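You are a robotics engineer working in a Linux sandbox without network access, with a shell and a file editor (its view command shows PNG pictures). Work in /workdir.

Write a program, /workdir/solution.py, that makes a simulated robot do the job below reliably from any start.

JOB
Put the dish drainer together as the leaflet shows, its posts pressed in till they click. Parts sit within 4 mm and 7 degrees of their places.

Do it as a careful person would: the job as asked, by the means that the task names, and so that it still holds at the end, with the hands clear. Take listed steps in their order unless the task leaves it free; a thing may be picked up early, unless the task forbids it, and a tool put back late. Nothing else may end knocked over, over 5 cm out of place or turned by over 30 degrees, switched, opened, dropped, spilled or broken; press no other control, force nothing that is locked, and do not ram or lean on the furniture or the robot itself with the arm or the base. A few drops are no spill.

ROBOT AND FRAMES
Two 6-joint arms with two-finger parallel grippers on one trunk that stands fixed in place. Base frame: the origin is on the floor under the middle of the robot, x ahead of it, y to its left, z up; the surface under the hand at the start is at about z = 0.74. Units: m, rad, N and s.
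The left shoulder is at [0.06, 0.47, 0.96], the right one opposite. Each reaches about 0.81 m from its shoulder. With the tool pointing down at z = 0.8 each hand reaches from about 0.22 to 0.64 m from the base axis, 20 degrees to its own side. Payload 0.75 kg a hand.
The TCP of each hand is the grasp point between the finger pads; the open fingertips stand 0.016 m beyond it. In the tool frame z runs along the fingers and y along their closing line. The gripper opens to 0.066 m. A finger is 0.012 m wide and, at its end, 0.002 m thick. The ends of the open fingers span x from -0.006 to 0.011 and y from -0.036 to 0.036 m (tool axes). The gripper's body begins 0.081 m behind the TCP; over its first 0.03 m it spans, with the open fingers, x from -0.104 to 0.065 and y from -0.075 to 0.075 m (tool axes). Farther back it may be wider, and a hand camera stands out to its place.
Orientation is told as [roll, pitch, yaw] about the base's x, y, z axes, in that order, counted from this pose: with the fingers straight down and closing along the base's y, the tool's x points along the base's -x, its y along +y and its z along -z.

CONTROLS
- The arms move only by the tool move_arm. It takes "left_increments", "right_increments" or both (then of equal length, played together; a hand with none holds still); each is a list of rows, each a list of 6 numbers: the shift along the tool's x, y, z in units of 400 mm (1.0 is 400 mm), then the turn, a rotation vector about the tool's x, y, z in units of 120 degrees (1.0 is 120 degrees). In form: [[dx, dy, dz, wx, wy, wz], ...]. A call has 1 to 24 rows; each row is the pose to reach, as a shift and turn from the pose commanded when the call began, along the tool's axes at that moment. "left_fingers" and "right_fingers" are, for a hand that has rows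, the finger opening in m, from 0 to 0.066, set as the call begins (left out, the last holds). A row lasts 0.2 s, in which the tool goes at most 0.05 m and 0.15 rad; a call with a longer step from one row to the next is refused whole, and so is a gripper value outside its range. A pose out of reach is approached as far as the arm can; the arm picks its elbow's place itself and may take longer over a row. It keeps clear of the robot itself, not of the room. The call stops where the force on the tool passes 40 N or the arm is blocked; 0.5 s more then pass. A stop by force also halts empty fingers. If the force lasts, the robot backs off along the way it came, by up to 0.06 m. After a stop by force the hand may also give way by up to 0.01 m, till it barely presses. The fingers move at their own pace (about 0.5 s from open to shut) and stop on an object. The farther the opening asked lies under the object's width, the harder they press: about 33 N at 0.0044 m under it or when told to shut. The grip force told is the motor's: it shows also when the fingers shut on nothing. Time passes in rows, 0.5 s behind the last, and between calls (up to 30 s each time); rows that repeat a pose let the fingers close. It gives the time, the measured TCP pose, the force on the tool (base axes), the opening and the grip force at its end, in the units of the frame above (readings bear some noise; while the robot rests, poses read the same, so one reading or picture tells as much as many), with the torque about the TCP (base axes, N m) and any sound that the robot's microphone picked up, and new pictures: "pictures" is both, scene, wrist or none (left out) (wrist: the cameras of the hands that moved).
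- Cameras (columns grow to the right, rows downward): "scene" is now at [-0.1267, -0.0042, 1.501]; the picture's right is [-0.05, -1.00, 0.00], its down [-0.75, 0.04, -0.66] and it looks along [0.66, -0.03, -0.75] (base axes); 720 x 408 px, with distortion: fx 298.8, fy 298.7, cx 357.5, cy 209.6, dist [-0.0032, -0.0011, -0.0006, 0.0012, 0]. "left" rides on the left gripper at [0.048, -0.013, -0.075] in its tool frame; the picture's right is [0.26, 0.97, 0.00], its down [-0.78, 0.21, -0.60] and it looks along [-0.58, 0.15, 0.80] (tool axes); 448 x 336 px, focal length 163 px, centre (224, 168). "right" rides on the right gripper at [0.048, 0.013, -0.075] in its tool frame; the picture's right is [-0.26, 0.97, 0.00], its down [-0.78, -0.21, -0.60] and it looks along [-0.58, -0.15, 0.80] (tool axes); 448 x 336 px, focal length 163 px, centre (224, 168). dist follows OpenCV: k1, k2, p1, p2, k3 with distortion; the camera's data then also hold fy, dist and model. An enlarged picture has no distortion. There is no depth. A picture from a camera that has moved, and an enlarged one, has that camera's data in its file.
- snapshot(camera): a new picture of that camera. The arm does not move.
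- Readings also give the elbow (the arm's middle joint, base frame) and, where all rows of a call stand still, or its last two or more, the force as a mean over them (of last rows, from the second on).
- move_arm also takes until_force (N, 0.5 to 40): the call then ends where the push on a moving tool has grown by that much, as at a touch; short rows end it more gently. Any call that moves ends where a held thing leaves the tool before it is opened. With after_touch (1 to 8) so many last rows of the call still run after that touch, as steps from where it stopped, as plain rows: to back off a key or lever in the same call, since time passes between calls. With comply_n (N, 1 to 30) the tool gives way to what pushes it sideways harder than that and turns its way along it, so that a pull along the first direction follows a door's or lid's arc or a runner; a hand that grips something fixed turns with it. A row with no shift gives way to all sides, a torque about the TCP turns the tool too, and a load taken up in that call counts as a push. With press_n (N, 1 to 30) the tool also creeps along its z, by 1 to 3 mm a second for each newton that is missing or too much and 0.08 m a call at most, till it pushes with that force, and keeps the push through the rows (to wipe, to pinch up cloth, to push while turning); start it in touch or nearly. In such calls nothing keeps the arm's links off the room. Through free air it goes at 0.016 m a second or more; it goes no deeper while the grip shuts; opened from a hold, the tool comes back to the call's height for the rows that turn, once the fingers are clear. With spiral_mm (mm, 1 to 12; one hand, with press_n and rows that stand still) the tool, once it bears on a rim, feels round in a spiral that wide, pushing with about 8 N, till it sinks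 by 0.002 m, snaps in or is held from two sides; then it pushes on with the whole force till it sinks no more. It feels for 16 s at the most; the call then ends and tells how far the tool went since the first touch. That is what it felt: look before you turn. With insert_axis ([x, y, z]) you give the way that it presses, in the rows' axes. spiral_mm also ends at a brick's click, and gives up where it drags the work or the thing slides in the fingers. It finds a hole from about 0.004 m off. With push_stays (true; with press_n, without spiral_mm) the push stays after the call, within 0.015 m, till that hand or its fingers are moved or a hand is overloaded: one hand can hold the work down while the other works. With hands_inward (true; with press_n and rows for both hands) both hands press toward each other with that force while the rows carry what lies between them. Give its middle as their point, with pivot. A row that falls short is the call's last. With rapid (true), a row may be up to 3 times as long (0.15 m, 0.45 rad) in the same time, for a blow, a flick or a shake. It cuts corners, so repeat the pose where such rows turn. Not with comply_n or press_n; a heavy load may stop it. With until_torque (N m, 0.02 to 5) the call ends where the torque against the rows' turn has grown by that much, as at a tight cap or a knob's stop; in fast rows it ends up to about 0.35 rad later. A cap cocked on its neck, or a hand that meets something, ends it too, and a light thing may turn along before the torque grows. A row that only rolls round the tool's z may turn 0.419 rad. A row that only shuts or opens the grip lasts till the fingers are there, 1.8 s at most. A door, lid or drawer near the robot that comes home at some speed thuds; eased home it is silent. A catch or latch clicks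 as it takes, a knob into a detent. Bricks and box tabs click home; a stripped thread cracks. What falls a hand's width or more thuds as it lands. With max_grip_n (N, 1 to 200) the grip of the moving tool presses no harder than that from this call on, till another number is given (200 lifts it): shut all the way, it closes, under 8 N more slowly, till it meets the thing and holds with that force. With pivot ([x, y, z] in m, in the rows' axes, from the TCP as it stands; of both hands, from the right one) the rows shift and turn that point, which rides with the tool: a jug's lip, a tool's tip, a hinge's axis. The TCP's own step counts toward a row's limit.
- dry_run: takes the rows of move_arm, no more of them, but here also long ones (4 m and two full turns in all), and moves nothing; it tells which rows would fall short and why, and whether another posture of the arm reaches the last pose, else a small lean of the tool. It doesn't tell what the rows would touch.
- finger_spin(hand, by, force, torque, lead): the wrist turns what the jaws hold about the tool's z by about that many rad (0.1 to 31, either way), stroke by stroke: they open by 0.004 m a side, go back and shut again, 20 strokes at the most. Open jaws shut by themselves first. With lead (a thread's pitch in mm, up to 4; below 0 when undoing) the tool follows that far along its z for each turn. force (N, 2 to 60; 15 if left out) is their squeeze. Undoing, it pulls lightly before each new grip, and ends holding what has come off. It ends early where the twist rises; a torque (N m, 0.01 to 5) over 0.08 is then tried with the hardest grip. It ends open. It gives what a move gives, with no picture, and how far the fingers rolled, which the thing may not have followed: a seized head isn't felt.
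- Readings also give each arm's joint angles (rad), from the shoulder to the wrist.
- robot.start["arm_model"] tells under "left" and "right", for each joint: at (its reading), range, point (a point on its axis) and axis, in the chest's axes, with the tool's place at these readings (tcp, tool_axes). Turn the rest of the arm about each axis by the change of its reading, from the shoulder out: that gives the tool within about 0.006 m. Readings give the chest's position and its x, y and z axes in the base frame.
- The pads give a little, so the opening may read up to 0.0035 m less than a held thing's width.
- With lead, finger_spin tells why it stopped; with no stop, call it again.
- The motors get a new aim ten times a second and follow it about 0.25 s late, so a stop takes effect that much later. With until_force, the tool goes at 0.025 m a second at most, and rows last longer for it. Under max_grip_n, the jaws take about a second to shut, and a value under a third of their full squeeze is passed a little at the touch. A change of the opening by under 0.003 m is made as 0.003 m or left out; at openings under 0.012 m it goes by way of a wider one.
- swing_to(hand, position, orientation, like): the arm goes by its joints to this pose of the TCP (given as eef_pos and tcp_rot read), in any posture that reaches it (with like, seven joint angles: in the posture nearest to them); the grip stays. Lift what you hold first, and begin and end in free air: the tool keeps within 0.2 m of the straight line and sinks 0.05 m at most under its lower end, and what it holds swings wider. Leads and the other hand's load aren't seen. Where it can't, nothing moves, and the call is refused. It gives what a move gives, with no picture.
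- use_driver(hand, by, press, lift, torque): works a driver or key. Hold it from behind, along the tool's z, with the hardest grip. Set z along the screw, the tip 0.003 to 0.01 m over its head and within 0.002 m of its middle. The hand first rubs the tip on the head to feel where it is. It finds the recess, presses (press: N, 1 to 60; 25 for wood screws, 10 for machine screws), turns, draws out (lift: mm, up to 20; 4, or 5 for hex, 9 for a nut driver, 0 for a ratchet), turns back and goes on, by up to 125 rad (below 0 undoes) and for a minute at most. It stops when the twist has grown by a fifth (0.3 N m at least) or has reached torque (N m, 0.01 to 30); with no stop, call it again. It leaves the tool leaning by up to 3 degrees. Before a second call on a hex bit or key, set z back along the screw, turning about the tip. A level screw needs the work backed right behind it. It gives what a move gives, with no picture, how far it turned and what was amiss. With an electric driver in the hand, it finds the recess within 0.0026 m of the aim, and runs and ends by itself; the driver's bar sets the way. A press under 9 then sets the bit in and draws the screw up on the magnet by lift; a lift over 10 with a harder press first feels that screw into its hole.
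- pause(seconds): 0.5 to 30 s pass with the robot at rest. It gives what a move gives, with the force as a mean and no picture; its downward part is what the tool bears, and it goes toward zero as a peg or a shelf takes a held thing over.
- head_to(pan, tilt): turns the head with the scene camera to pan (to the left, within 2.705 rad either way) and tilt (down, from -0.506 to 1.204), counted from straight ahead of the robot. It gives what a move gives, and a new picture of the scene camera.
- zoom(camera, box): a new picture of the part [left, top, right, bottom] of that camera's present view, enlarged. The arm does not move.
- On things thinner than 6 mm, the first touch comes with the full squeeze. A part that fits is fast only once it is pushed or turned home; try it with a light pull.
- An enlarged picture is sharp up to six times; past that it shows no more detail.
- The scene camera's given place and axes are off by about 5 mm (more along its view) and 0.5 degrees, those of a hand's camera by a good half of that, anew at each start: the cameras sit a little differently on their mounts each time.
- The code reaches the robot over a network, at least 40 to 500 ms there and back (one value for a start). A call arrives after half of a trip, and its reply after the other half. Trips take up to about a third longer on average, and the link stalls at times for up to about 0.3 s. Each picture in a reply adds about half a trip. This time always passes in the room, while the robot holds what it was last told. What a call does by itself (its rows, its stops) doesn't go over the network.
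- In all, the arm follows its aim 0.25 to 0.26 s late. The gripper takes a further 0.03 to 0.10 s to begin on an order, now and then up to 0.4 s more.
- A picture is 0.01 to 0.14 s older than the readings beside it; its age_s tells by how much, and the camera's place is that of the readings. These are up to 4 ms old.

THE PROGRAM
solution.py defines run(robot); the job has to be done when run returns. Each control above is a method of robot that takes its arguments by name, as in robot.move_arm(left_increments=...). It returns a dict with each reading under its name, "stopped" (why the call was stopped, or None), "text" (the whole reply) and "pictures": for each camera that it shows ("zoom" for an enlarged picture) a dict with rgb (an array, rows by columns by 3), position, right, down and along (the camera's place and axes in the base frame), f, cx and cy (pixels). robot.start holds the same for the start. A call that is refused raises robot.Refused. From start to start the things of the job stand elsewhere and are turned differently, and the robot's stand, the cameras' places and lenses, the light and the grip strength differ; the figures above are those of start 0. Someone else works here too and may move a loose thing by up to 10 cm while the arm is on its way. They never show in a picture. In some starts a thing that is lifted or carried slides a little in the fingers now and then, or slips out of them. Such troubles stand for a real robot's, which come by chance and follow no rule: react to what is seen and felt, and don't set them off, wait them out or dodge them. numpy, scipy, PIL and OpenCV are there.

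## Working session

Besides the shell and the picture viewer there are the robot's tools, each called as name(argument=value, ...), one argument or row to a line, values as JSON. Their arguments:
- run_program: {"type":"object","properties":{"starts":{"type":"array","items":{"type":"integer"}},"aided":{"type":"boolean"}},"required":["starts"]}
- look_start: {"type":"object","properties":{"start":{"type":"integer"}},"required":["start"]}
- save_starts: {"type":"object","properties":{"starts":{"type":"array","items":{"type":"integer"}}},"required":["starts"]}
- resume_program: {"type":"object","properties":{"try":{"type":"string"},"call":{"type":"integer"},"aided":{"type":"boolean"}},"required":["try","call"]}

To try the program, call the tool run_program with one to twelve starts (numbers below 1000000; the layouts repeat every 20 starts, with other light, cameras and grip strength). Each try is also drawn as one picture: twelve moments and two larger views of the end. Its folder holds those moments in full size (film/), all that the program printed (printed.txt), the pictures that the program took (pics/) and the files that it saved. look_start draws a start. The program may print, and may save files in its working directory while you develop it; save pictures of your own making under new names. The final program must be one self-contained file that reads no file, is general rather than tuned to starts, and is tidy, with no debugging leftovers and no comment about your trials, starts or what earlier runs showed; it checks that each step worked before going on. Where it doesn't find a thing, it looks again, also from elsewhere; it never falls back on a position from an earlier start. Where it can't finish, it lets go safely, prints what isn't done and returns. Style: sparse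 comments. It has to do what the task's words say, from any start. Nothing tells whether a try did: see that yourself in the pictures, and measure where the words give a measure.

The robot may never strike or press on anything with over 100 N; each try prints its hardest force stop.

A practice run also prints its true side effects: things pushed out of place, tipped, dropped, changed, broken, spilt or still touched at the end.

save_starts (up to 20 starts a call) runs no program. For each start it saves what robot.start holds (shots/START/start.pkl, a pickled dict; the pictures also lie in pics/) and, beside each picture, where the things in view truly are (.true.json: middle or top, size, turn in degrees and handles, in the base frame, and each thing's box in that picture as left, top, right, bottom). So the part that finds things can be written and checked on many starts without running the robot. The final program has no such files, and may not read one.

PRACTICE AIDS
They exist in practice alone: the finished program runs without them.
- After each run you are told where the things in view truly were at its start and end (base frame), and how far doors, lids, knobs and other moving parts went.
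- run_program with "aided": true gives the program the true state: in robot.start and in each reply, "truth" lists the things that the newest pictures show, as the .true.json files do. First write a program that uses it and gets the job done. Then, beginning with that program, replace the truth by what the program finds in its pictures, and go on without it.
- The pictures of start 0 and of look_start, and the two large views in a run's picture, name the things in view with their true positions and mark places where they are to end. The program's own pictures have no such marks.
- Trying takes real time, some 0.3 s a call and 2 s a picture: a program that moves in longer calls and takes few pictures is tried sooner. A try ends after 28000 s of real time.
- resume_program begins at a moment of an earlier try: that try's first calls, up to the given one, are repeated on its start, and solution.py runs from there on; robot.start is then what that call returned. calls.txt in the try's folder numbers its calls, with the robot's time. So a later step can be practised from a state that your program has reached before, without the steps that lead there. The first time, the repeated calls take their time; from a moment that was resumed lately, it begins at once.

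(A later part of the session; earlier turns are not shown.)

```bash
cd /workdir/dev; sed -n 395,440p s1_core.py; sed -n 1,45p s2_models.py; cat s3_belief.py
```

```text
                break
            rows = slice(None, None, 1 + count // 260)
            J = [s.jacobian(self.x, self.sigma)[rows] for s in sights]
            points = sum(len(j) * s.weight for j, s in zip(J, sights))
            motion = sum(j.reshape(-1, len(scale)).T @ j.reshape(-1, len(scale)) for j in J) / sum(map(len, J))
            local = np.linalg.cholesky(np.linalg.inv(motion / spread ** 2 + 2 * np.eye(len(scale)))) * (self.sigma > 0)[:, None]
            if spread != spreads[0]:
                root = 1.5 * local

            def score(Z):
                total = sum(s.weight * s.evidence(s.uv[rows] + (Z @ j.reshape(-1, len(scale)).T).reshape(len(Z), -1, 2),
                                                  spread, rows) for s, j in zip(sights, J))
                return total / points - 0.004 * ((Z + self.x / scale) ** 2).sum(1)

            Z = RNG.normal(size=(tries if spread == spreads[0] else 300, len(scale))) @ root.T
            Z[0] = 0
            S = score(Z)
            for keep, size in ((40, 1.0), (30, 0.8), (20, 0.6), (10, 0.45), (6, 0.3), (4, 0.2)):
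                best = np.argsort(-S)[:keep]
                new = Z[RNG.choice(best, 300)] + size * RNG.normal(size=(300, len(scale))) @ local.T
                Z, S = np.vstack([Z[best], new]), np.r_[S[best], score(new)]
            self.x = self.x + Z[S.argmax()] * self.sigma
        return self

    def refine(self, reaches=(4, 3, 2, 2, 1.5)):
        scale = np.where(self.sigma > 0, self.sigma, 1)
        for reach in reaches:
            sights = self.seen()
            if not sights:
                self.support = self.merit = 0.0
                break
            A = np.vstack([(s.jacobian(self.x, self.sigma) * s.normal[:, :, None]).sum(1) for s in sights])
            found = [s.offsets(reach) for s in sights]
            d, clear = (np.concatenate(c) for c in zip(*found))
            trust = np.concatenate([s.weight / (1 + (0.25 * MM * s.view.f / s.depth) ** 2) for s in sights])
            z = np.zeros(len(scale))
            for _ in range(5):
                w = trust * clear / (1 + ((d - A @ z) / (0.35 * reach)) ** 2) ** 2
                H = A.T @ (A * w[:, None]) + np.eye(len(z))
                z = np.linalg.solve(H, A.T @ (w * d) - self.x / scale)
            self.x = self.x + z * self.sigma
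            self.cov = np.linalg.inv(H) * np.outer(self.sigma, self.sigma)
            hits = clear * (np.abs(d - A @ z) < 1.2)
            self.support, self.count = hits.mean(), len(hits)
            self.merit = (hits - 0.35) @ np.concatenate([s.shares() for s in sights])
        return self


# ---------------------------------------------------------------- the gripper

def mm(*v):
    return np.array(v, float) * MM


def slab(lo, hi, step=5):
    """Points on the surface of a box given in mm."""
    axes = [np.linspace(a, b, int(np.ceil((b - a) / step)) + 1) for a, b in zip(lo, hi)]
    P = np.stack(np.meshgrid(*axes), -1).reshape(-1, 3)
    return P[((P == lo) | (P == hi)).any(1)] * MM


def rod(a, b, r):
    cube = corners(-r * np.ones(3), r * np.ones(3))
    return solid(np.vstack([a + cube, b + cube]))


class Gripper:
    """In the tool's frame; the finger is the one on the +y side, with its pad at y = 0."""
    tip = mm((-2, 0, 16), (9, 0, 16), (-2, 3, 16), (9, 3.5, 16))
    knuckle = mm((-19, 0, -30), (26, 0, -30), (-12, 24, -30), (19, 24, -30))
    root = corners(mm(-22, 0, -81), mm(27, 27, -30))
    boxes = [((-30, -75, -112), (32, 75, -81)), ((-110, -24, -140), (-30, 24, -81)),
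             ((36, -24, -98), (66, 24, -68)), ((-38, -38, -235), (38, 38, -112))]
    core = mm((3, 0, 8, 7), (3, 0, -10, 14), (3, 0, -30, 22), (3, 0, -55, 24), (0, 0, -90, 28), (0, 50, -96, 20), (0, -50, -96, 20),
              (-80, 0, -110, 26), (50, 0, -83, 15))
    finger = [solid(np.vstack([tip, knuckle])), solid(root)]
    shade = solid(mm((-1.3, 0, 16), (8, 0, 16), (8, 3.4, 16), (-1.3, 2, 16), (24, 33, -60), (24, 0, -60), (-28, 0, -60), (-20, 30, -60)))
    body = [box(mm(*lo), mm(*hi)) for lo, hi in boxes]
    body_cloud = np.vstack([slab(lo, hi, 12) for lo, hi in boxes])

    @classmethod
    def both(cls, P, width):
        P = P + width / 2 * EY
        return np.vstack([P, P * (1, -1, 1)])

    @classmethod
    def fingers(cls, width):
        """What the fingers hide from a camera."""
        solids = placed(frame(width / 2 * EY), [cls.shade])
        return solids + [s * (1, -1, 1, 1) for s in solids]



# ---------------------------------------------------------------- belief

def spread_of(shift_mm, turn_deg):
    return np.r_[np.broadcast_to(shift_mm, 3) * MM, np.broadcast_to(turn_deg, 3) * DEG]


class Belief:
    """One Gaussian over the calibrations (vectors) and the poses of things (frames)."""

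    def __init__(self):
        self.value, self.index, self.cov = {}, {}, np.zeros((0, 0))

    def put(self, key, value, sigma):
        sigma = np.asarray(sigma, float)
        if key not in self.index:
            self.index[key] = slice(len(self.cov), len(self.cov) + len(sigma))
            self.cov = np.pad(self.cov, (0, len(sigma)))
        i = self.index[key]
        self.value[key] = value
        self.cov[i, :] = self.cov[:, i] = 0
        self.cov[i, i] = np.diag(sigma ** 2) if sigma.ndim == 1 else sigma

    def loosen(self, key, sigma):
        i = self.index[key]
        self.cov[i, i] += np.diag(sigma ** 2) if sigma.ndim == 1 else sigma

    def sigma(self, key):
        return np.sqrt(np.diag(self.cov)[self.index[key]])

    def stepped(self, key, dx):
        v = self.value[key]
        return nudged(v, dx) if v.ndim == 2 else v + dx

    def jacobian(self, pose, keys):
        H = np.zeros((6, len(self.cov)))
        T = pose(self.value)
        for key in keys:
            i = self.index[key]
            for k, e in enumerate(np.eye(i.stop - i.start)):
                D = pose({**self.value, key: self.stepped(key, 1e-4 * e)})
                W = D[:3, :3] @ T[:3, :3].T
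                H[:, i.start + k] = 1e4 * np.r_[D[:3, 3] - T[:3, 3], (W - W.T)[[2, 0, 1], [1, 2, 0]] / 2]
        return T, H

    def absorb(self, H, root, fit):
        """Takes in a fit of the quantity H.state + noise = root.x."""
        gain = np.linalg.solve(root, H @ self.cov).T
        dx = gain @ fit.x
        self.cov = self.cov - gain @ (np.eye(len(fit.x)) - fit.cov) @ gain.T
        for key, i in self.index.items():
            self.value[key] = self.stepped(key, dx[i])

    def snapshot(self):
        return dict(self.value), self.cov.copy()

    def restore(self, saved):
        self.value.update(saved[0])
        n = len(saved[1])
        self.cov[:n, :] = self.cov[:, :n] = 0
        self.cov[:n, :n] = saved[1]


# ---------------------------------------------------------------- arms

JOINTS = [0, 1, 3, 4, 5, 6]


class Chain:
    """Kinematics of one arm as its motors tell it."""

    def __init__(self, model, chest):
        self.range = np.array(model["range"])[JOINTS]
        axis, point = unit(np.array(model["axis"])[JOINTS]), np.array(model["point"])[JOINTS] + chest
        T = np.eye(4)
        axes, points = [], []
        for a, p, q in zip(axis, point, np.array(model["at"])[JOINTS]):
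            axes.append(T[:3, :3] @ a)
            points.append(apply(T, p))
            R = rot(-q * a)
            T = T @ frame(p - R @ p, R)
        T = T @ frame(np.array(model["tcp"]) + chest, Rotation.from_matrix(np.array(model["tool_axes"]).T).as_matrix())
        self.sign = np.sign([a[k] for a, k in zip(axes, (2, 1, 1, 2, 1, 2))])
        self.shoulder = points[1]
        self.upper = (points[2] - points[1]) * (1, 0, 1)
        self.fore = norm(points[4] - points[2])
        self.hand = norm(T[:3, 3] - points[4])
        self.tool = np.round(T[:3, :3])

    def links(self, q):
        a = q * self.sign
        R = rot(a[0] * EZ) @ rot(a[1] * EY)
        elbow = self.shoulder + R @ self.upper
        R = R @ rot(a[2] * EY)
        wrist = elbow + self.fore * R[:, 2]
        R = R @ rot(a[3] * EZ) @ rot(a[4] * EY) @ rot(a[5] * EZ)
        return elbow, wrist, frame(wrist + self.hand * R[:, 2], R @ self.tool)

    def forward(self, q):
        return self.links(q)[2]

    def inverse(self, T):
        """Joints for one pose or a stack of them (elbow up, wrist bent down), and the wrist's distance."""
        d = T[..., :3, 3] - self.hand * T[..., :3, 2] - self.shoulder
        l1, l2, far = norm(self.upper), self.fore, norm(d)
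        waist = np.arctan2(d[..., 1], d[..., 0])
        aim = np.arctan2(np.hypot(d[..., 0], d[..., 1]), d[..., 2])
        upper = aim - np.arccos(np.clip((l1 ** 2 + far ** 2 - l2 ** 2) / (2 * l1 * far), -1, 1))
        fore = aim + np.arccos(np.clip((l2 ** 2 + far ** 2 - l1 ** 2) / (2 * l2 * far), -1, 1))
        upper = upper - np.arctan2(self.upper[0], self.upper[2])
        arm = Rotation.from_euler("ZY", np.c_[np.ravel(waist), np.ravel(fore)]).as_matrix().reshape(T[..., :3, :3].shape)
        W = np.swapaxes(arm, -1, -2) @ T[..., :3, :3] @ self.tool.T
        roll, spin = np.arctan2(W[..., 1, 2], W[..., 0, 2]), np.arctan2(W[..., 2, 1], -W[..., 2, 0])
        bend = np.arccos(np.clip(W[..., 2, 2], -1, 1))
        return np.stack([waist, upper, fore - upper, roll, bend, spin], -1) * self.sign, far


class Arm:
    """An arm whose true pose is its reading corrected by joint offsets and a shift of its base.

    Friction and sag keep each joint off its command by a lead, which lies at an end of its slack while it moves.
    """
    STIFFNESS = np.array([200, 300, 200, 50, 90, 15])

    def __init__(self, side, start, belief):
        self.name, self.belief, self.holder = side, belief, None
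        self.out = 1 if side == "left" else -1
        self.wall = 0.595 if side == "left" else 0.7
        self.chain = Chain(start["arm_model"][side], np.array(start["chest position"]))
        belief.put(side, np.zeros(15), np.r_[np.array([1.2, 0.6, 0.6, 3, 2.5, 3]) * DEG, [5 * MM] * 3, spread_of((2, 2, 4), 0.4)])
        self.read(start)
        self.whole = View(start["pictures"][side])
        self.mount = inv(self.reading) @ self.whole.told
        self.command = self.reading
        self.lead = np.zeros(6)
        self.ratings, self.calibrated = {}, False

    def read(self, reply):
        side = self.name
        R = Rotation.from_euler("xyz", reply[side + "_tcp_rot"]).as_matrix() @ DOWN
        self.reading = frame(reply[side + "_eef_pos"], R)
        self.q, self.angles = self.chain.inverse(self.reading)[0], reply[side + "_joint angles"]
        self.force = np.array(reply.get(side + "_mean force", reply[side + "_ft_force"]), float)
        self.width = reply[side + "_grip_width"]

    def true(self, q, values=None):
        cal = (values or self.belief.value)[self.name]
        T = self.chain.forward(q + cal[:6])
        T[:3, 3] += cal[6:9]
        return T

    @property
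    def pose(self):
        return self.true(self.q)

    def lens(self, values):
        return self.mount @ twist(values[self.name][9:])

    def joints(self, T):
        cal = self.belief.value[self.name]
        T = np.array(T)
        T[..., :3, 3] -= cal[6:9]
        q, far = self.chain.inverse(T)
        return q - cal[:6], far

    def comfort(self, T):
        """Joints for the pose or poses, and a cost that is infinite out of reach."""
        q, far = self.joints(T)
        lo, hi = self.chain.range.T
        ok = ((q > lo + 0.05) & (q < hi - 0.05)).all(-1) & (far < 0.596) & (far > 0.16)
        ok &= (q[..., 4] > 0.25) & (np.abs(q[..., 3]) < 1.45) & (np.abs(q[..., 0]) < 2.0)
        ok &= self.out * apply_each(T, -self.chain.hand * EZ)[..., 1] < self.wall - 0.085
        cost = (np.maximum(far - 0.565, 0) / 0.03) ** 2 + 0.4 * q[..., 3] ** 2 + (np.maximum(0.6 - q[..., 4], 0) / 0.35) ** 2
        return q, np.where(ok, cost, np.inf)

    def slope(self, point):
        """How the tool's `point` and its orientation move with each joint."""
        here = self.pose @ frame(point)
        return 1e4 * np.array([gap(here, self.true(self.q + 1e-4 * u) @ frame(point)) for u in np.eye(6)]).T

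    def slack(self, q):
        """The least and the greatest lead at which each joint stands still."""
        reach = norm((self.chain.links(q)[1] - self.chain.shoulder)[:2])
        return 1e-3 * np.array([(-2, -6.5 - 78 * reach, -8, -3, -2.5, -3), (2, 3.5 - 20 * reach, 0, 3, 1.5, 3)])

    def taken_up(self, q, step):
        """The commands' lead with the slack against `step` taken up."""
        lead, (least, most) = self.lead.copy(), self.slack(q)
        for j, play in ((1, 0.006), (2, 0.002), (4, 0.002)):
            if step[j] > (8e-4 if j == 1 else 2e-3) and lead[j] < most[j] - play:
                lead[j] = most[j]
            if step[j] < -2e-3 and lead[j] > least[j] + play:
                lead[j] = least[j]
        return lead

    def free_lead(self):
        """The commands' lead without any push."""
        least, most = self.slack(self.q)
        return np.clip(self.lead, least - 0.002, most + 0.002)

    def rows(self, path):
        """The poses to command so that the joints go through `path`."""
        poses, at, self.lead = [self.command], self.q, self.free_lead()
        for q in path:
            self.lead = self.taken_up(q, q - at)
            self.lead[1] = np.clip(self.lead[1], *self.slack(q)[:, 1])
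            poses += self.bridge(poses[-1], self.chain.forward(q + self.lead))
            at = q
        return poses[1:]

    @staticmethod
    def bridge(A, B):
        x = gap(A, B)
        n = int(max(norm(x[:3]) / 0.048, norm(x[3:]) / 0.145)) + 1
        return [nudged(A, x * k / n) for k in range(1, n + 1)]

    def miss(self, T, point):
        return gap(self.pose @ frame(point), T @ frame(point))

    def step_for(self, wish, point, scale=spread_of(0.5, 0.4), freedom=(0.05,) * 6):
        """The joint step that best moves the tool's `point` by `wish`."""
        J = self.slope(point) / scale[:, None]
        return np.linalg.solve(J.T @ J + np.diag(np.power(freedom, -2)), J.T @ (wish / scale))
```

```bash
cd /workdir/dev; cat s4_rig.py s5_plan.py
```

```text
# ---------------------------------------------------------------- moving and looking

class Trouble(Exception):
    """A step went wrong; `thing` may not be where it was believed."""

    def __init__(self, message, thing=None):
        super().__init__(message)
        self.thing = thing


class Thing:
    """Its pose is kept relative to its holder: an arm, another thing, or None for the room."""

    def __init__(self, name, shape):
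        self.name, self.shape = name, shape
        self.known = self.clicked = False
        self.holder = self.seat = self.grasp = self.first = None

    def chain(self):
        links = [self]
        while links[-1].holder:
            links.append(links[-1].holder)
        return links


class Rig:
    """The robot's calls, and what its pictures tell about where things are."""

    def __init__(self, robot):
        self.robot = robot
        self.belief = Belief()
        self.belief.put("scene", np.zeros(6), spread_of(7, 0.6))
        self.arms = {side: Arm(side, robot.start, self.belief) for side in ("left", "right")}
        self.scene = View(robot.start["pictures"]["scene"])
        self.things, self.earlier = [], []
        self.clicks = 0

    def take(self, reply):
        for arm in self.arms.values():
            arm.read(reply)
        self.clicks += any(word in str(reply.get("heard")) for word in ("snap", "click"))
        return reply

    def held(self, arm):
        return next((t for t in self.things if t.holder is arm), None)

    def lose(self, part):
        self.put(part, self.where(part), spread_of(5, 5))
        part.known, part.seat = False, None

    def check_grips(self):
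        for arm in self.arms.values():
            part = self.held(arm)
            if part and arm.width < max(part.grasp.width - 5 * MM, 0.8 * MM):
                self.lose(part)
                raise Trouble("the %s has slipped out of the fingers" % part.name, part)

    def anchor(self, arm):
        """Commands the arm outright to rest where it is, as the robot's own record of the command can shift."""
        lead = arm.free_lead()
        lead[1] = arm.slack(arm.q)[:, 1].mean()
        T = arm.chain.forward(arm.q + lead)
        orientation = Rotation.from_matrix(T[:3, :3] @ DOWN).as_euler("xyz")
        try:
            reply = self.take(self.robot.swing_to(hand=arm.name, position=T[:3, 3].tolist(),
                                                  orientation=orientation.tolist(), like=list(arm.angles)))
            arm.command = arm.reading if reply["stopped"] else T
        except self.robot.Refused as e:
            note("REFUSED", e)  # DEV
            pass
        arm.lead = arm.chain.inverse(arm.command)[0] - arm.q

    def send(self, poses, hold=0, width=None, **options):
        """Commands each arm in `poses` through its list; returns why the motion stopped, if it did."""
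        total = max(map(len, poses.values())) + hold
        for first in range(0, total, 24):
            call = dict(options)
            for arm, P in poses.items():
                P = (P + P[-1:] * total)[first:min(first + 24, total)]
                steps = [untwist(inv(arm.command) @ T) / np.repeat([0.4, 120 * DEG], 3) for T in P]
                call[arm.name + "_increments"] = np.round(steps, 7).tolist()
                if width is not None and first == 0:
                    call[arm.name + "_fingers"] = float(np.clip(width, 0, 0.066))
                arm.command = P[-1]
            reply = self.take(self.robot.move_arm(**call))
            for arm in self.arms.values():
                if reply["stopped"] and arm in poses:
                    arm.command = arm.reading
                arm.lead = arm.chain.inverse(arm.command)[0] - arm.q
                if arm in poses and np.abs(arm.lead[[2, 4]]).max() > 0.075 and norm(arm.force) < 12:
                    note("ADRIFT", arm.lead * 1e3, arm.force)  # DEV
                    self.anchor(arm)
            self.check_grips()
            if reply["stopped"]:
                return reply["stopped"]
        return None

    def follow(self, arm, path, **options):
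        """Takes the arm through a list of joint angles."""
        before = arm.q
        stopped = self.send({arm: arm.rows(path)}, hold=1, **options)
        self.belief.loosen(arm.name, np.r_[[2e-4] * 6, [0.3 * MM] * 3, np.zeros(6)] * np.sqrt(norm(arm.q - before)))
        return stopped

    @staticmethod
    def eased(n):
        t = np.arange(1, n + 1) / n
        return t * t * (3 - 2 * t)

    def joint_line(self, arm, q0, q1, pace=0.028):
        x = gap(arm.chain.forward(q0), arm.chain.forward(q1))
        n = int(max(norm(x[:3]) / pace, norm(x[3:]) / 0.09, np.abs(q1 - q0).max() / 0.1)) + 2
        return [q0 + (q1 - q0) * t for t in self.eased(n)]

    def nudge(self, arm, step, hold=0, **options):
        """Adds a step to the joint commands, so that what a joint lags behind is kept."""
        lead = arm.taken_up(arm.q, step)
        x = gap(arm.reading, arm.chain.forward(arm.q + step))
        n = 2 + int(max(norm(x[:3]) / 0.005, norm(x[3:]) / 0.03))
        poses = [arm.command]
        for t in np.arange(1, n + 1) / n:
            poses += arm.bridge(poses[-1], arm.chain.forward(arm.q + lead + t * step))
        return self.send({arm: poses[1:]}, hold, **options)

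    def glide(self, arm, T, point=np.zeros(3), stride=0.015, within=0.003):
        """Takes the tool's `point` straight to its place in T, step by step; True once it is there."""
        way = arm.miss(T, point)[:3]
        for _ in range(int(norm(way) / stride) + 9):
            miss = arm.miss(T, point)
            if norm(miss[:3] * (1, 1, 0.7)) < within and norm(miss[3:]) < 7 * within:
                return True
            ahead = miss[:3] @ unit(way)
            wish = 0.7 * miss
            wish[:3] += unit(way) * (np.clip(0.9 * ahead, -stride, stride) - 0.7 * ahead)
            if self.nudge(arm, arm.step_for(wish, point)) or -arm.force @ unit(way) > 14:
                note("  glide blocked", arm.force)  # DEV
                break
        return False

    def push(self, arm, point, force):
        """Adds to the commands what makes the tool's `point` push with `force` more."""
        step = arm.slope(point)[:3].T @ force / arm.STIFFNESS
        return self.send({arm: arm.bridge(arm.command, arm.chain.forward(arm.q + arm.lead + step))}, hold=2)

    def relax(self, arm):
        """Takes off any push, leaving the shoulder in the middle of its slack."""
        arm.lead[1] = arm.slack(arm.q)[:, 1].mean()
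        self.follow(arm, [arm.q])

    def grip(self, arm, width, rows=4, **options):
        return self.send({arm: [arm.command]}, hold=rows, width=width, **options)

    def put(self, thing, T, sigma, holder=None):
        """Sets the thing's pose in the room, and what it rides on."""
        thing.holder, thing.known = holder, True
        self.belief.put(thing.name, inv(self.where(holder)) @ T, sigma)

    def where(self, thing, values=None):
        values = values or self.belief.value
        if thing is None:
            return np.eye(4)
        if isinstance(thing, Arm):
            return thing.true(thing.q, values)
        return self.where(thing.holder, values) @ values[thing.name]

    def hull(self, thing):
        return apply(self.where(thing), thing.shape.hull)

    def eye(self, camera, values=None):
        values = values or self.belief.value
        if camera == "scene":
            return nudged(self.scene.told, values["scene"])
        arm = self.arms[camera]
        return arm.true(arm.q, values) @ arm.lens(values)

    def view(self, camera, picture):
        view = View(picture)
        view.camera, view.pose, view.robot = camera, self.eye(camera), self.robot_solids(camera)
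        return view

    def zoom(self, camera, points, margin=0.02, most=5.5):
        """An enlarged picture that holds the world points, as far as the camera sees them."""
        whole = self.scene if camera == "scene" else self.arms[camera].whole
        P = apply(inv(self.eye(camera)), points)
        size = np.array([whole.w, whole.h], float)
        uv, pad = whole.pixels(P), margin * whole.f / np.maximum(P[:, 2:], 0.05)
        lo, hi = np.clip((uv - pad).min(0), 0, size), np.clip((uv + pad).max(0), 0, size)
        share = min(max(((hi - lo) / size).max(), 1 / most), 0.95)
        middle = np.clip((lo + hi) / 2, share * size / 2, size - share * size / 2)
        window = np.r_[middle - share * size / 2, middle + share * size / 2]
        return self.view(camera, self.robot.zoom(camera=camera, box=window.round(1).tolist())["pictures"]["zoom"])

    def robot_solids(self, camera):
        solids = [Trunk.plate]
        for side, arm in self.arms.items():
            solids += placed(arm.pose, Gripper.fingers(arm.width) + (Gripper.body if side != camera else []))
            elbow, wrist, _ = arm.chain.links(arm.q)
            solids.append(rod(elbow, wrist, 0.035))
        return solids

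    def blockers(self, view, but):
        solids = list(view.robot)
        for other in self.things:
            if other.known and other not in but:
                solids += placed(self.where(other), other.shape.solids)
        return placed(inv(self.eye(view.camera)), solids)

    def prior(self, view, thing):
        """The thing in the camera's frame, its slope by the state, and the noise beside the state."""
        camera = view.camera
        if thing.holder and thing.holder.name == camera:
            def pose(values):
                return inv(thing.holder.lens(values)) @ values[thing.name]
            shake = spread_of(0.05, 0.02)
        else:
            def pose(values):
                return inv(self.eye(camera, values)) @ self.where(thing, values)
            shake = spread_of(0.1, 0.005) if camera == "scene" else spread_of(0.2, 0.08)
        T, H = self.belief.jacobian(pose, {camera} | {link.name for link in thing.chain()})
        lever = np.eye(6)
        lever[:3, 3:] = np.cross(T[:3, 3], np.eye(3))
        noise = lever @ np.diag(shake ** 2) @ lever.T + np.diag(spread_of((0.2, 0.2, 0.2 + 1.5 * norm(T[:3, 3])), 0.12) ** 2)
        return T, H, noise

    def match(self, views, thing, slack=None, tries=1500):
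        """Fits the thing to the views, starting from the belief widened by `slack`; `accept` takes the result in."""
        priors = [self.prior(view, thing) for view in views]
        H = np.vstack([p[1] for p in priors])
        slack = np.zeros((6, 6)) if slack is None else slack
        own = H[:, self.belief.index[thing.name]]
        S = H @ self.belief.cov @ H.T + own @ slack @ own.T + block_diag(*[p[2] for p in priors])
        root = np.linalg.cholesky(S)
        sights = [Sight(view, thing.shape.visible, lambda x, T=p[0], L=root[6 * k:6 * k + 6]: nudged(T, L @ x), self.blockers(view, [thing]))
                  for k, (view, p) in enumerate(zip(views, priors))]
        fit = Fit(sights, np.ones(len(root))).find(tries)

        def accept():
            self.belief.loosen(thing.name, slack)
            self.belief.absorb(H, root, fit)
        fit.accept = accept
        return fit

    def play(self, thing, shift_mm, turn_deg, point=None):
        """A covariance for a thing that shifts and turns about `point`, by amounts along its own axes."""
        R = self.belief.value[thing.name][:3, :3]
        L = block_diag(R, R)
        L[:3, 3:] = np.cross(R.T, -R @ (thing.shape.middle if point is None else point)).T
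        return L @ np.diag(spread_of(shift_mm, turn_deg) ** 2) @ L.T

    def observe(self, views, thing, *slacks, gain=0.05):
        """Updates the thing from the views, allowing it ever more play till it fits well."""
        best = None
        for k, slack in enumerate(slacks or [None]):
            fit = self.match(views, thing, slack, 1500 * (k + 1))
            note("  see", thing.name, [v.camera for v in views], k, fit)  # DEV
            if fit.count > 20 and fit.support > (best.support + gain if best else thing.shape.trust):
                best = fit
                if fit.support > thing.shape.trust + 0.14:
                    break
        if best:
            best.accept()
        return best is not None

    def calibrate_fingers(self, arm):
        view = self.zoom(arm.name, apply(arm.pose, mm((0, -45, 0), (0, 45, 0), (0, 0, 16))), 0.012)
        T, H = self.belief.jacobian(lambda values: inv(arm.lens(values)), [arm.name])
        root = np.linalg.cholesky(H @ self.belief.cov @ H.T + np.diag(spread_of(0.3, 0.3) ** 2))
        edges = Gripper.edges(arm.width)
        fit = Fit([Sight(view, lambda eye: edges, lambda x: nudged(T, root @ x))], np.ones(6)).find(3000)
        note("  fingers", arm.name, fit)  # DEV
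        if fit.support > 0.7:
            self.belief.absorb(H, root, fit)
        return fit.support > 0.7


# ---------------------------------------------------------------- planning

class Seat:
    """A place in a host, or in the open; a part rises by `depth` mm before it is free of it."""

    def __init__(self, host, x, y, z, depth, R=None):
        self.host, self.pose, self.depth = host, frame(mm(x, y, z), R), depth * MM


BACK = 0.05


class Room:
    """What a hand and its load have to keep clear of, as things stand."""

    def __init__(self, rig, arm, but=()):
        clouds = [Trunk.cloud]
        self.flats = Trunk.solids + list(rig.keep_out) + [np.array([[0, -a.out, 0, a.wall]]) for a in rig.arms.values()]
        for thing in rig.things:
            if thing.known and not any(link in but or link is arm for link in thing.chain()):
                T = rig.where(thing)
                clouds.append(apply(T, thing.shape.cloud))
                self.flats += placed(T, thing.shape.flats)
        clouds += [apply(other.pose, Gripper.cloud(other.width)) for other in rig.arms.values() if arm and other is not arm]
        self.cloud = np.vstack(clouds)

    def around(self, p, radius):
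        return self.cloud[norm(self.cloud - p) < radius]

    def floor(self, P):
        return min(P[:, 2].min() - TABLE, distance(P, self.flats))

    def clearance(self, T, width, load=None, cloud=None):
        """`load` is a shape and its pose in the tool's frame."""
        P = apply(inv(T), self.cloud if cloud is None else cloud)
        least = min(Gripper.distance(P, width), self.floor(apply(T, Gripper.outline(width))))
        if load:
            shape, held = load
            P = apply(inv(held), P)
            least = min(least, distance(P[norm(P - shape.middle) < 0.11], [shape.envelope]), self.floor(apply(T @ held, shape.hull)))
        return least


def crowding(clearance):
    return np.inf if clearance < 1.5 * MM else (max(9 * MM - clearance, 0) / (4 * MM)) ** 2


class Access:
    """What it costs to hold a shape at a pose, by arm, grasp and turn of its symmetry; hopeful till the room is checked."""

    def __init__(self, arms, room, shape, grasps, pose, rise):
        self.room, self.grasps, self.lift = room, grasps, frame(rise * EZ)
        self.near = room.around(pose[:3, 3], 0.3)
        self.tools = T = pose @ np.array([shape.turns @ g.pose for g in grasps])
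        T[[g.touches for g in grasps], :, 2, 3] += 0.005
        low = (T[..., 2, :3] @ np.array([g.outline.T for g in grasps])).min(2) + T[..., 2, 3]
        lean = np.where(low > TABLE, np.arccos(np.clip(-T[..., 2, 2], -1, 1)), np.inf)
        reach = [np.max([arm.comfort(P)[1] for P in (T, along(T, -BACK), self.lift @ T)], 0) for arm in arms]
        self.cost = np.array(reach) + (lean / (63 * DEG)) ** 2
        self.seen = np.zeros(lean.shape, bool)

    def checked(self, f, s):
        """Whether the room's share of this cost was known; it is now."""
        if self.seen[f, s]:
            return True
        g, T, cost = self.grasps[f], self.tools[f, s], 0.0
        for tool, width in ((T, g.opening), (along(T, -BACK / 2), g.opening), (along(T, -BACK), g.opening), (self.lift @ T, g.width)):
            if np.isfinite(cost):
                cost = max(cost, crowding(self.room.clearance(tool, width, cloud=self.near)))
        self.cost[:, f, s] += cost
        self.seen[f, s] = True
        return False


Move = namedtuple("Move", "cost arm grasp start stop turn", defaults=[None] * 5)


class Planner(Rig):
    keep_out = ()
    PARK = (0.32, 0.46, 1.02)

    def other(self, arm):
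        return next(a for a in self.arms.values() if a is not arm)

    def load(self, arm):
        part = self.held(arm)
        return part and (part.shape, self.belief.value[part.name])

    def rating(self, arm, shape):
        """The grasps' own costs, raised where the hand's camera would not see the part's feet."""
        if shape not in arm.ratings:
            costs = []
            for g in shape.grasps:
                P = apply(inv(g.pose), shape.feet)
                seen = arm.whole.inside(arm.whole.pixels(apply(inv(arm.mount), P)), 8) & ~hidden(arm.mount[:3, 3], P, Gripper.fingers(g.width))
                fits = Gripper.distance(apply(inv(g.pose), shape.cloud), g.opening) > 3 * MM
                costs.append(g.cost + 1.2 * (1 - seen.mean()) + 1.5 * (not seen.any()) if fits else np.inf)
            arm.ratings[shape] = np.array(costs)
        return arm.ratings[shape]

    def seat_pose(self, seat):
        return self.where(seat.host) @ seat.pose

    def plan(self, part, seats, stages=()):
        """The first move on the cheapest way into one of the seats, if need be through stages where the part is gripped anew."""
        arms, shape, room = list(self.arms.values()), part.shape, Room(self, None, [part])
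        grasps, own = shape.grasps, np.array([self.rating(arm, shape) for arm in arms])
        if part.holder in arms:
            grasps, own = grasps + [copy.copy(part.grasp)], np.c_[own, [np.inf, np.inf]]
            grasps[-1].pose = inv(self.belief.value[part.name])
        places = list(seats) + list(stages)
        stops = [Access(arms, room, shape, grasps, self.seat_pose(seat), seat.depth + 0.018) for seat in places]
        source = Access(arms, room, shape, grasps, self.where(part), part.seat.depth + 0.012 if part.seat else 0.02)
        while stops:
            hold = np.array([stop.cost.min(2) for stop in stops])
            onward = np.r_[np.zeros(len(seats)), np.full(len(stages), np.inf)]
            for _ in range(4):
                arrive = (hold + onward[:, None, None]).min(0)
                onward = np.minimum(onward, (own + 0.6 * hold + arrive).min((1, 2)) + 1.5)
            moves, at, sure = [], source, True
            while at not in stops[:len(seats)]:
                total = own + 0.6 * at.cost.min(2) + arrive
                in_hand = at is source and part.holder in arms
                if in_hand:
                    total[:] = np.inf
                    total[arms.index(part.holder), -1] = arrive[arms.index(part.holder), -1]
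                a, f = np.unravel_index(total.argmin(), total.shape)
                if np.isinf(total[a, f]):
                    return Move(np.inf)
                n = (hold[:, a, f] + onward).argmin()
                s, t = at.cost[a, f].argmin(), stops[n].cost[a, f].argmin()
                moves.append(Move(total[a, f], arms[a], f, shape.turns[s], places[n], shape.turns[t]))
                sure = sure and (in_hand or at.checked(f, s)) and stops[n].checked(f, t)
                if not sure:
                    break
                at = stops[n]
            if sure:
                note("  plan", ["%.1f %s %d" % (m.cost, m.arm.name, m.grasp) for m in moves])  # DEV
                return moves[0]
        return Move(np.inf)

    def lifted(self, arm, q, height, load):
        """Joints that put the hand and its load above `height`, drawn in as far as the reach needs."""
        T = arm.true(q)
        low = apply(T, Gripper.outline(arm.width))[:, 2].min()
        if load:
            low = min(low, apply(T @ load[1], load[0].hull)[:, 2].min())
        if low >= height:
            return q
        T = raised(T, height - low)
        inward = unit((arm.chain.shoulder - T[:3, 3]) * (1, 1, 0))
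        for k in range(30):
            q, far = arm.joints(frame(0.005 * k * inward) @ T)
            if far < 0.59:
                break
        return q

    def route(self, arm, goal, width, margin):
        """Joint waypoints to `goal` by the lowest way that is clear."""
        room, load = Room(self, arm), self.load(arm)
        ends = [(arm.true(q)[:3, 3], room.clearance(arm.true(q), width, load)) for q in (arm.q, goal)]
        best = None
        for height in TABLE + np.array([0, 0.05, 0.07, 0.09, 0.11, 0.13, 0.15, 0.18, 0.22]):
            stops = [arm.q, self.lifted(arm, arm.q, height, load), self.lifted(arm, goal, height, load), goal]
            short = 0.0
            for q0, q1 in zip(stops, stops[1:]):
                for q in self.joint_line(arm, q0, q1, 0.02) if q0 is not q1 else []:
                    T = arm.true(q)
                    need = min([margin] + [c - 1.5 * MM + 0.2 * norm(T[:2, 3] - p[:2]) for p, c in ends])
                    short = max(short, need - room.clearance(T, width, load))
            if best is None or short < max(best[0] - MM, 1e-9):
                best = short, stops
            if short <= 0:
                break
        note("  route", arm.name, "h %.2f short %.1f" % (height, best[0] / MM))  # DEV
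        if best[0] > 0.6 * margin:
            raise Trouble("there is no clear way for the %s hand" % arm.name)
        return best[1]

    def lift_out(self, arm):
        """Raises a load that is still in or against something."""
        part = self.held(arm)
        for _ in range(7):
            if not part or distance(apply(inv(self.where(part)), Room(self, arm).cloud), [part.shape.envelope]) > 2.5 * MM:
                break
            self.relax(arm)
            self.glide(arm, raised(arm.pose, 0.018), self.belief.value[part.name][:3, 3], 0.008, 0.004)

    def watch(self, thing):
        fit = self.match([self.zoom("scene", self.hull(thing))], thing, self.play(thing, 1, 0.3))
        note("  watch", thing.name, fit)  # DEV
        if fit.count > 60 and fit.support < 0.75 * thing.shape.trust:
            raise Trouble("the %s has been moved" % thing.name, thing)

    def travel(self, arm, T, width=None, margin=0.022, beside=None):
        """Takes the hand to T; before it goes down there, it checks that the thing `beside` has stayed in place."""
        self.lift_out(arm)
        stops = self.route(arm, arm.joints(T)[0], max(arm.width, width or 0), margin)
        legs = [self.joint_line(arm, q0, q1) if q0 is not q1 else [] for q0, q1 in zip(stops, stops[1:])]
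        descends = beside and legs[1] and arm.true(stops[2])[2, 3] > T[2, 3] + 0.02
        for k, path in enumerate([legs[0] + legs[1], legs[2]] if descends else [sum(legs, [])]):
            if k:
                self.watch(beside.chain()[-1])
            if self.follow(arm, path, width=None if k else width):
                raise Trouble("the %s hand was stopped on its way" % arm.name)

    def parking(self, arm):
        return frame(np.array(self.PARK) * (1, arm.out, 1), DOWN)

    def aimed(self, arm, eye, target):
        """The easiest pose that has the hand's camera at `eye`, looking past the fingers at `target`."""
        ray, way = unit(np.array([-0.12, 0, 1])), unit(target - eye)
        R = Rotation.align_vectors([way], [ray])[0].as_matrix()
        poses = np.array([frame(eye, rot(a * way) @ R) @ frame(-arm.mount[:3, 3]) for a in np.arange(12) * np.pi / 6])
        q, cost = arm.comfort(poses)
        cost = cost + 0.3 * q[:, 5] ** 2
        return poses[cost.argmin()] if np.isfinite(cost.min()) else None

    def go(self, arm, T, margin=0.022):
        if norm(arm.pose[:3, 3] - T[:3, 3]) > 0.04 or norm(gap(arm.pose, T)[3:]) > 0.15:
            self.travel(arm, T, margin=margin)
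```

```bash
cd /workdir/dev; cat s6_find.py; cat d_log.py; cat x7.py
```

```text
# ---------------------------------------------------------------- finding things

def moved_edges(T, E):
    return np.c_[apply(T, E[:, :3]), E[:, 3:6] @ T[:3, :3].T, E[:, 6:9] @ T[:3, :3].T, E[:, 9:]]


def on_table(P):
    return (P[..., 0] > 0.17) & (P[..., 0] < 0.8) & (np.abs(P[..., 1]) < 0.66)


def scan(view, edges, shape, rests, grain, keep):
    """The poses on the table in which a shape's edges meet most of the picture's, to within `grain`."""
    radius = norm(shape.hull - shape.middle).max()
    centre = view.on_level((view.w / 2, view.h / 2), TABLE)[0]
    per_metre = view.f / norm(centre - view.pose[:3, 3])
    spread = min((4, 8, 12, 16), key=lambda s: abs(np.log(s / per_metre / max(grain, 0.07 * radius))))
    grid = np.mgrid[0:view.w:0.7 * spread, 0:view.h:0.7 * spread].reshape(2, -1).T
    back, found = inv(view.pose), []
    for rest, period in rests:
        places = view.on_level(grid, apply(rest, shape.middle)[2])
        places = places[on_table(places) & (view.rays(grid)[:, 2] < -0.2)]
        if not len(places):
            continue
        at = places.mean(0)
        shifts = ((places - at) @ back[:3, :3].T).astype(np.float32)
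        for yaw in np.linspace(0, period, int(period * radius * per_metre / spread / 1.3) + 1, endpoint=False):
            T = flat(*at[:2], 0, yaw) @ rest
            sight = Sight(view, edges, lambda x: back @ T)
            if sight.prepare(None) < 10:
                continue
            rows = np.unique(sight.uv // spread @ (1, 10000), return_index=True)[1]
            P = apply(back @ T, sight.E[rows, :3]).astype(np.float32)
            score = np.concatenate([sight.evidence(view.pixels(P + some[:, None]), spread, rows)
                                    for some in np.array_split(shifts, 1 + len(shifts) // 1500)]) / len(P) ** 0.4
            for _ in range(2):
                k = score.argmax()
                found.append((score[k], frame(places[k] - at) @ T))
                score[norm(places - places[k]) < 0.025] = -1
    best = []
    for score, T in sorted(found, key=lambda c: -c[0]):
        if len(best) < keep and all(norm(apply(T, shape.hull) - apply(U, shape.hull)).max() > 0.025 for _, U in best):
            best.append((score, T))
    return best


class Finder(Planner):
    def outline(self, thing):
        """The edges of a thing and of what stands in it."""
        members = [(t.shape, self.belief.value[t.name]) for t in self.things if t.holder is thing]
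        members.append((thing.shape, np.eye(4)))
        solids = [placed(T, shape.solids) for shape, T in members]

        def edges(eye):
            parts = [moved_edges(T, shape.visible(apply(inv(T), eye))) for shape, T in members]
            return np.vstack([E[~hidden(eye, E[:, :3], sum(solids[:k] + solids[k + 1:], []))] for k, E in enumerate(parts)])
        return edges

    def family(self, thing):
        return [t for t in self.things if thing in t.chain()]

    def overview(self):
        return [self.zoom("scene", [(x, y + s, TABLE) for x in (0.25, 0.72) for s in (-0.25, 0.25)], 0.0) for y in (0.33, 0.0, -0.33)]

    def fresh(self, view, thing):
        """The view without the edges of other known things, nor those of what has been there all along."""
        mask = np.ones((view.h, view.w), np.uint8)
        if view.camera == "scene" and thing.first is not None:
            mask = cv2.dilate(view.changes(self.earlier).astype(np.uint8), np.ones((5, 5), np.uint8))
            cv2.fillConvexPoly(mask, cv2.convexHull(view.project(thing.first).astype(np.int32)), 1)
        for other in self.things:
            sight = Sight(view, other.shape.visible, lambda x: inv(view.pose) @ self.where(other))
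            if other.known and thing not in other.chain() and sight.prepare(None):
                run = sight.normal[:, ::-1] * (1, -1) * (0.002 * view.f / sight.depth)[:, None]
                cv2.polylines(mask, np.stack([sight.uv - run, sight.uv + run], 1).round().astype(np.int32), False, 0, 3)
        return view.masked(mask)

    def candidates(self, thing, views, rests, grain, loose, keep, merit=0):
        """Poses that fit one of the views, the best first."""
        edges, shape, found = self.outline(thing), thing.shape, []
        rough = sorted(((*hit, view) for view in views for hit in scan(view, edges, shape, rests, grain, keep)), key=lambda c: -c[0])
        for _, T, view in rough[:keep]:
            def pose(x):
                return nudged(T @ frame(shape.middle), x) @ frame(-shape.middle)
            sight = Sight(view, edges, lambda x: inv(view.pose) @ pose(x), self.blockers(view, self.family(thing)))
            fit = Fit([sight], loose).search([8, 4, 2], 2000).refine()
            if fit.support > 0.8 * shape.trust and fit.merit > merit:
                found.append((fit.merit, pose(fit.x)))
            note("  cand", thing.name, "%.1f" % _, pose(fit.x)[:3, 3], "%.0f %.0f" % (yaw_of(pose(fit.x)) / DEG, tilt_of(pose(fit.x)) / DEG), fit)  # DEV
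        return [T for _, T in sorted(found, key=lambda c: -c[0])]

    def mark(self, thing, known):
        for member in self.family(thing):
            member.known = known
        return known

    def locate(self, thing, views):
        """Looks for a thing that stands upright on the table, and confirms it in a closer picture."""
        shape, camera = thing.shape, views[0].camera
        rest = shape.resting(np.eye(3), TABLE if shape.floors else TABLE + 0.007)
        loose = spread_of((8, 8, 3), (0.5, 0.5, 3)) if shape.floors else spread_of((8, 8, 6), (7, 7, 6))
        for view in views:
            view.pose, view.cache = self.eye(camera), {}
        for T in self.candidates(thing, views, [rest], 0.006, loose, 6, 90 if shape.floors else 25)[:2]:
            saved = self.belief.snapshot()
            if shape.floors:
                eye = self.eye(camera)[:3, 3]
                p = eye + (T[:3, 3] - eye) * (TABLE - eye[2]) / (T[2, 3] - eye[2])
                self.put(thing, flat(*p, yaw_of(T)), spread_of((15, 15, 0.3), (0.05, 0.05, 2)))
            else:
                self.put(thing, T, spread_of(6, 4))
            if self.observe([self.zoom(camera, self.hull(thing))], thing):
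                return self.mark(thing, True)
            self.belief.restore(saved)
        return self.mark(thing, False)

    def spot(self, part, views):
        """Looks for a part that may lie any way up, and confirms it from above and with a hand's camera."""
        shape, eye = part.shape, views[0].pose[:3, 3]
        rests = [shape.resting(R, TABLE + 0.01) for R in shape.leanings()]
        poses = self.candidates(part, [self.fresh(view, part) for view in views], rests, 0.011, spread_of((8, 8, 10), 10), 20)
        for _ in range(2):
            middles = [apply(T, shape.middle) for T in poses]
            here = [norm(p - middles[0]) < 0.07 for p in middles]
            rivals, poses = [T for T, h in zip(poses, here) if h][:8], [T for T, h in zip(poses, here) if not h]
            arm = next((arm for arm in self.free_arms(middles[0]) if self.peer(arm, middles[0])), None) if rivals else None
            if not arm:
                continue
            around = np.vstack([apply(T, shape.hull) for T in rivals])
            closer = [self.fresh(self.zoom(camera, around), part) for camera in ("scene", arm.name)]
            saved, results = self.belief.snapshot(), []
            for T in rivals:
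                self.put(part, T, np.zeros(6))
                along_ray = np.r_[0.018 * unit(T[:3, 3] - eye), 0, 0, 0]
                for slack in (self.play(part, 3, 7) + np.outer(along_ray, along_ray), self.play(part, 2, 3)):
                    fit = self.match(closer, part, slack, 4000)
                    fit.accept()
                note("  rival", self.hull(part).mean(0), "%.0f" % (tilt_of(self.where(part)) / DEG), fit)  # DEV
                results.append((fit.merit * (fit.support > shape.trust), self.belief.snapshot()))
                self.belief.restore(saved)
            merit, belief = max(results, key=lambda r: r[0])
            self.belief.restore(belief if merit > 25 else saved)
            self.mark(part, merit > 25)
            self.go(arm, self.parking(arm), 0.04)
            if part.known:
                return True
        return self.mark(part, False)

    def free_arms(self, p):
        return sorted((a for a in self.arms.values() if not self.held(a)), key=lambda a: norm(a.chain.shoulder - p))

    def seated(self, part, seat):
        """The part's pose if it sat exactly in the seat."""
        return min(self.seat_pose(seat) @ part.shape.turns, key=lambda T: norm(gap(T, self.where(part))[3:]))

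    def confirm(self, thing, arm=None):
        """Whether the thing is in its seat or about where it is believed, as seen from above and by the arm's camera."""
        views = [self.zoom(camera, self.hull(thing)) for camera in ["scene"] + ([arm.name] if arm else [])]
        if thing.shape.floors:
            return self.observe(views, thing, self.play(thing, (1, 1, 0), (0, 0, 0.3)), self.play(thing, (8, 8, 0), (0, 0, 3)))
        if thing.seat:
            saved = self.belief.snapshot()
            self.put(thing, self.seated(thing, thing.seat), spread_of(0.9, 1.0), thing.seat.host)
            if self.observe(views, thing, None, self.play(thing, 4, 4), gain=0.12):
                return True
            self.belief.restore(saved)
        return self.observe(views, thing, self.play(thing, 0.7, 0.7), self.play(thing, 4, 4))

    def peer(self, arm, target):
        """Brings the hand's camera to look down at `target` from its own side."""
        T = self.aimed(arm, target + 0.14 * unit((arm.chain.shoulder - target) * (1, 1, 0)) + (1.06 - target[2]) * EZ, target)
        if T is not None:
            self.go(arm, T, 0.04)
        return T is not None

    def look_closer(self, thing):
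        target = self.hull(thing).mean(0)
        for arm in self.free_arms(target):
            seen = self.peer(arm, target) and self.confirm(thing, arm)
            self.go(arm, self.parking(arm), 0.04)
            if seen:
                return True
        return False

    def search(self, thing):
        """Looks where the thing was last, then all over the table, from above and with the hands' cameras."""
        last, find = np.r_[self.hull(thing).mean(0)[:2], TABLE], self.locate if thing.shape.floors else self.spot
        area = corners((-0.15, -0.15, 0), (0.15, 0.15, 0.05))
        if not thing.shape.floors and on_table(last) and find(thing, [self.zoom("scene", last + area, 0.0)]):
            return
        if find(thing, self.overview()):
            return
        places = [np.array([x, y, TABLE]) for x in (0.3, 0.52) for y in (-0.38, -0.13, 0.13, 0.38)]
        for place in sorted(places, key=lambda p: norm(p - last)):
            for arm in self.free_arms(place)[:1]:
                self.go(self.other(arm), self.parking(self.other(arm)), 0.04)
                if self.peer(arm, place) and find(thing, [self.zoom(arm.name, place + area)]):
                    return self.go(arm, self.parking(arm), 0.04)
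        raise Trouble("the %s was not found" % thing.name)


import pickle,time,traceback
np.set_printoptions(precision=2,suppress=True,linewidth=200)
NOTES=[]
def note(*a):
    t=' '.join('s%.2f n%d m%.0f x%.1f'%(x.support,x.count,x.merit,norm(x.x/np.where(x.sigma>0,x.sigma,1))) if isinstance(x,Fit) else str(x) for x in a)
    NOTES.append('%4d %s'%(len(LOG.log)-1+OFFSET if LOG else 0,t))
    if not t.startswith(' ') and not t.startswith('FETCH') and not t.startswith('DELI') or not LOG: print(NOTES[-1])
LOG=None
class Logged:
    def __init__(s,r): s.r=r; s.start=r.start; s.Refused=r.Refused; s.log=[('start',{},r.start,None)]; s.rig=None; s.truth=r.start.get('truth')
    def __getattr__(s,name):
        def f(**k):
            st=(dict(s.rig.belief.value),{t.name:(t.holder and t.holder.name,t.known) for t in s.rig.things})
            r=getattr(s.r,name)(**k)
            if r.get('truth') and r.get('pictures'): s.truth=r['truth']
            s.log.append((name,k,{**r,'pictures':{c:{a:b for a,b in p.items() if a!='rgb'} for c,p in r.get('pictures',{}).items()}},st))
            odd=[l for l in r['text'].split('\n') if name=='move_arm' and not l.startswith(('left','right','clock','chest','head','stops so far','hardest press','stopped in'))]
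            if odd or r.get('stopped'): note(' TEXT',r.get('stopped'),odd)
            return r
        return f
    def save(s):
        pickle.dump(s.log,open('log.pkl','wb')); open('notes.txt','w').write('\n'.join(NOTES)+'\n')
def main(job): job.work()
import io,types
class _P(pickle.Pickler):
    def persistent_id(s,o):
        if isinstance(o,type) and globals().get(o.__name__) is o and o.__module__==Job.__module__: return ('c',o.__name__)
        if o is LOG: return ('log',)
        if isinstance(o,View): o.cache={}
class _U(pickle.Unpickler):
    def persistent_load(s,p): return LOG if p[0]=='log' else globals()[p[1]]
def checkpoint(job):
    if LOG: _P(open('state_%d.pkl'%(len(LOG.log)-1+OFFSET),'wb')).dump(job)
OFFSET=0; RESUME=None
def run(robot):
    global LOG,OFFSET
    LOG=Logged(robot); t=time.process_time()
    try:
        if RESUME:
            import glob
            job=_U(open('/workdir/runs/%s/state_%d.pkl'%RESUME,'rb')).load(); OFFSET=RESUME[1]
        else: job=Job(LOG)
        LOG.rig=job; main(job)
    except Exception: note('ERROR',' | '.join(l.strip() for l in traceback.format_exc().split('\n') if l.startswith('  File') or not l.startswith(' '))[-300:])
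    finally: note('cpu %.0f calls %d'%(time.process_time()-t,len(LOG.log))); LOG.save()
ORDER=[2,1,4,3,0]
def drop(job, part, stop, turn, rng):
    arm=part.holder
    T=job.tool_for(part,stop,turn,stop.depth+0.018)
    job.lift_out(arm)
    stops=job.route(arm,arm.joints(T)[0],arm.width,0.022)
    path=[q for q0,q1 in zip(stops,stops[1:]) if q0 is not q1 for q in job.joint_line(arm,q0,q1)]
    k=int(rng.uniform(0.1,0.8)*len(path))
    job.follow(arm,path[:k]); at=job.hull(part).mean(0); job.lose(part)
    job.follow(arm,path[k:k+2],width=min(part.grasp.width+0.02,0.066)); job.anchor(arm)
    note('DROP',part.name,at,'%d/%d'%(k,len(path)))
    raise Trouble('dropped',part)
def main(job):
    if not RESUME:
        job.rng=np.random.default_rng(int(1e4*abs(job.robot.start['right_eef_pos'][0]+job.robot.start['left_eef_pos'][1])))
        job.survey(); job.all=list(job.steps); job.order=list(ORDER); job.pending=None
    insert=Job.insert
    def wrapped(self,part,seat,turn,click):
        if self.pending is part:
            self.pending=None; drop(self,part,seat,turn,self.rng)
        insert(self,part,seat,turn,click)
    Job.insert=wrapped
    first=bool(RESUME)
    while job.order:
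        if not first:
            parts,seats=job.all[job.order[0]]
            part=min(parts,key=lambda p:norm(job.where(p)[:3,3]-job.where(job.base)[:3,3]))
            seat=seats[job.rng.integers(len(seats))]
            job.steps=[([part],[seat])]; job.places={part:[seat]}; job.pending=part
        first=False
        try: job.assemble(); note('OK',job.steps[0][0][0].name)
        except Trouble as e:
            note('FAILED',job.steps[0][0][0].name,e); job.stand_down()
            lost=[t for t in job.things if not t.known]
            if job.order[0]==2: job.order=[k for k in job.order if k!=3]
            job.things=[t for t in job.things if t.known]
        job.order.pop(0)
```

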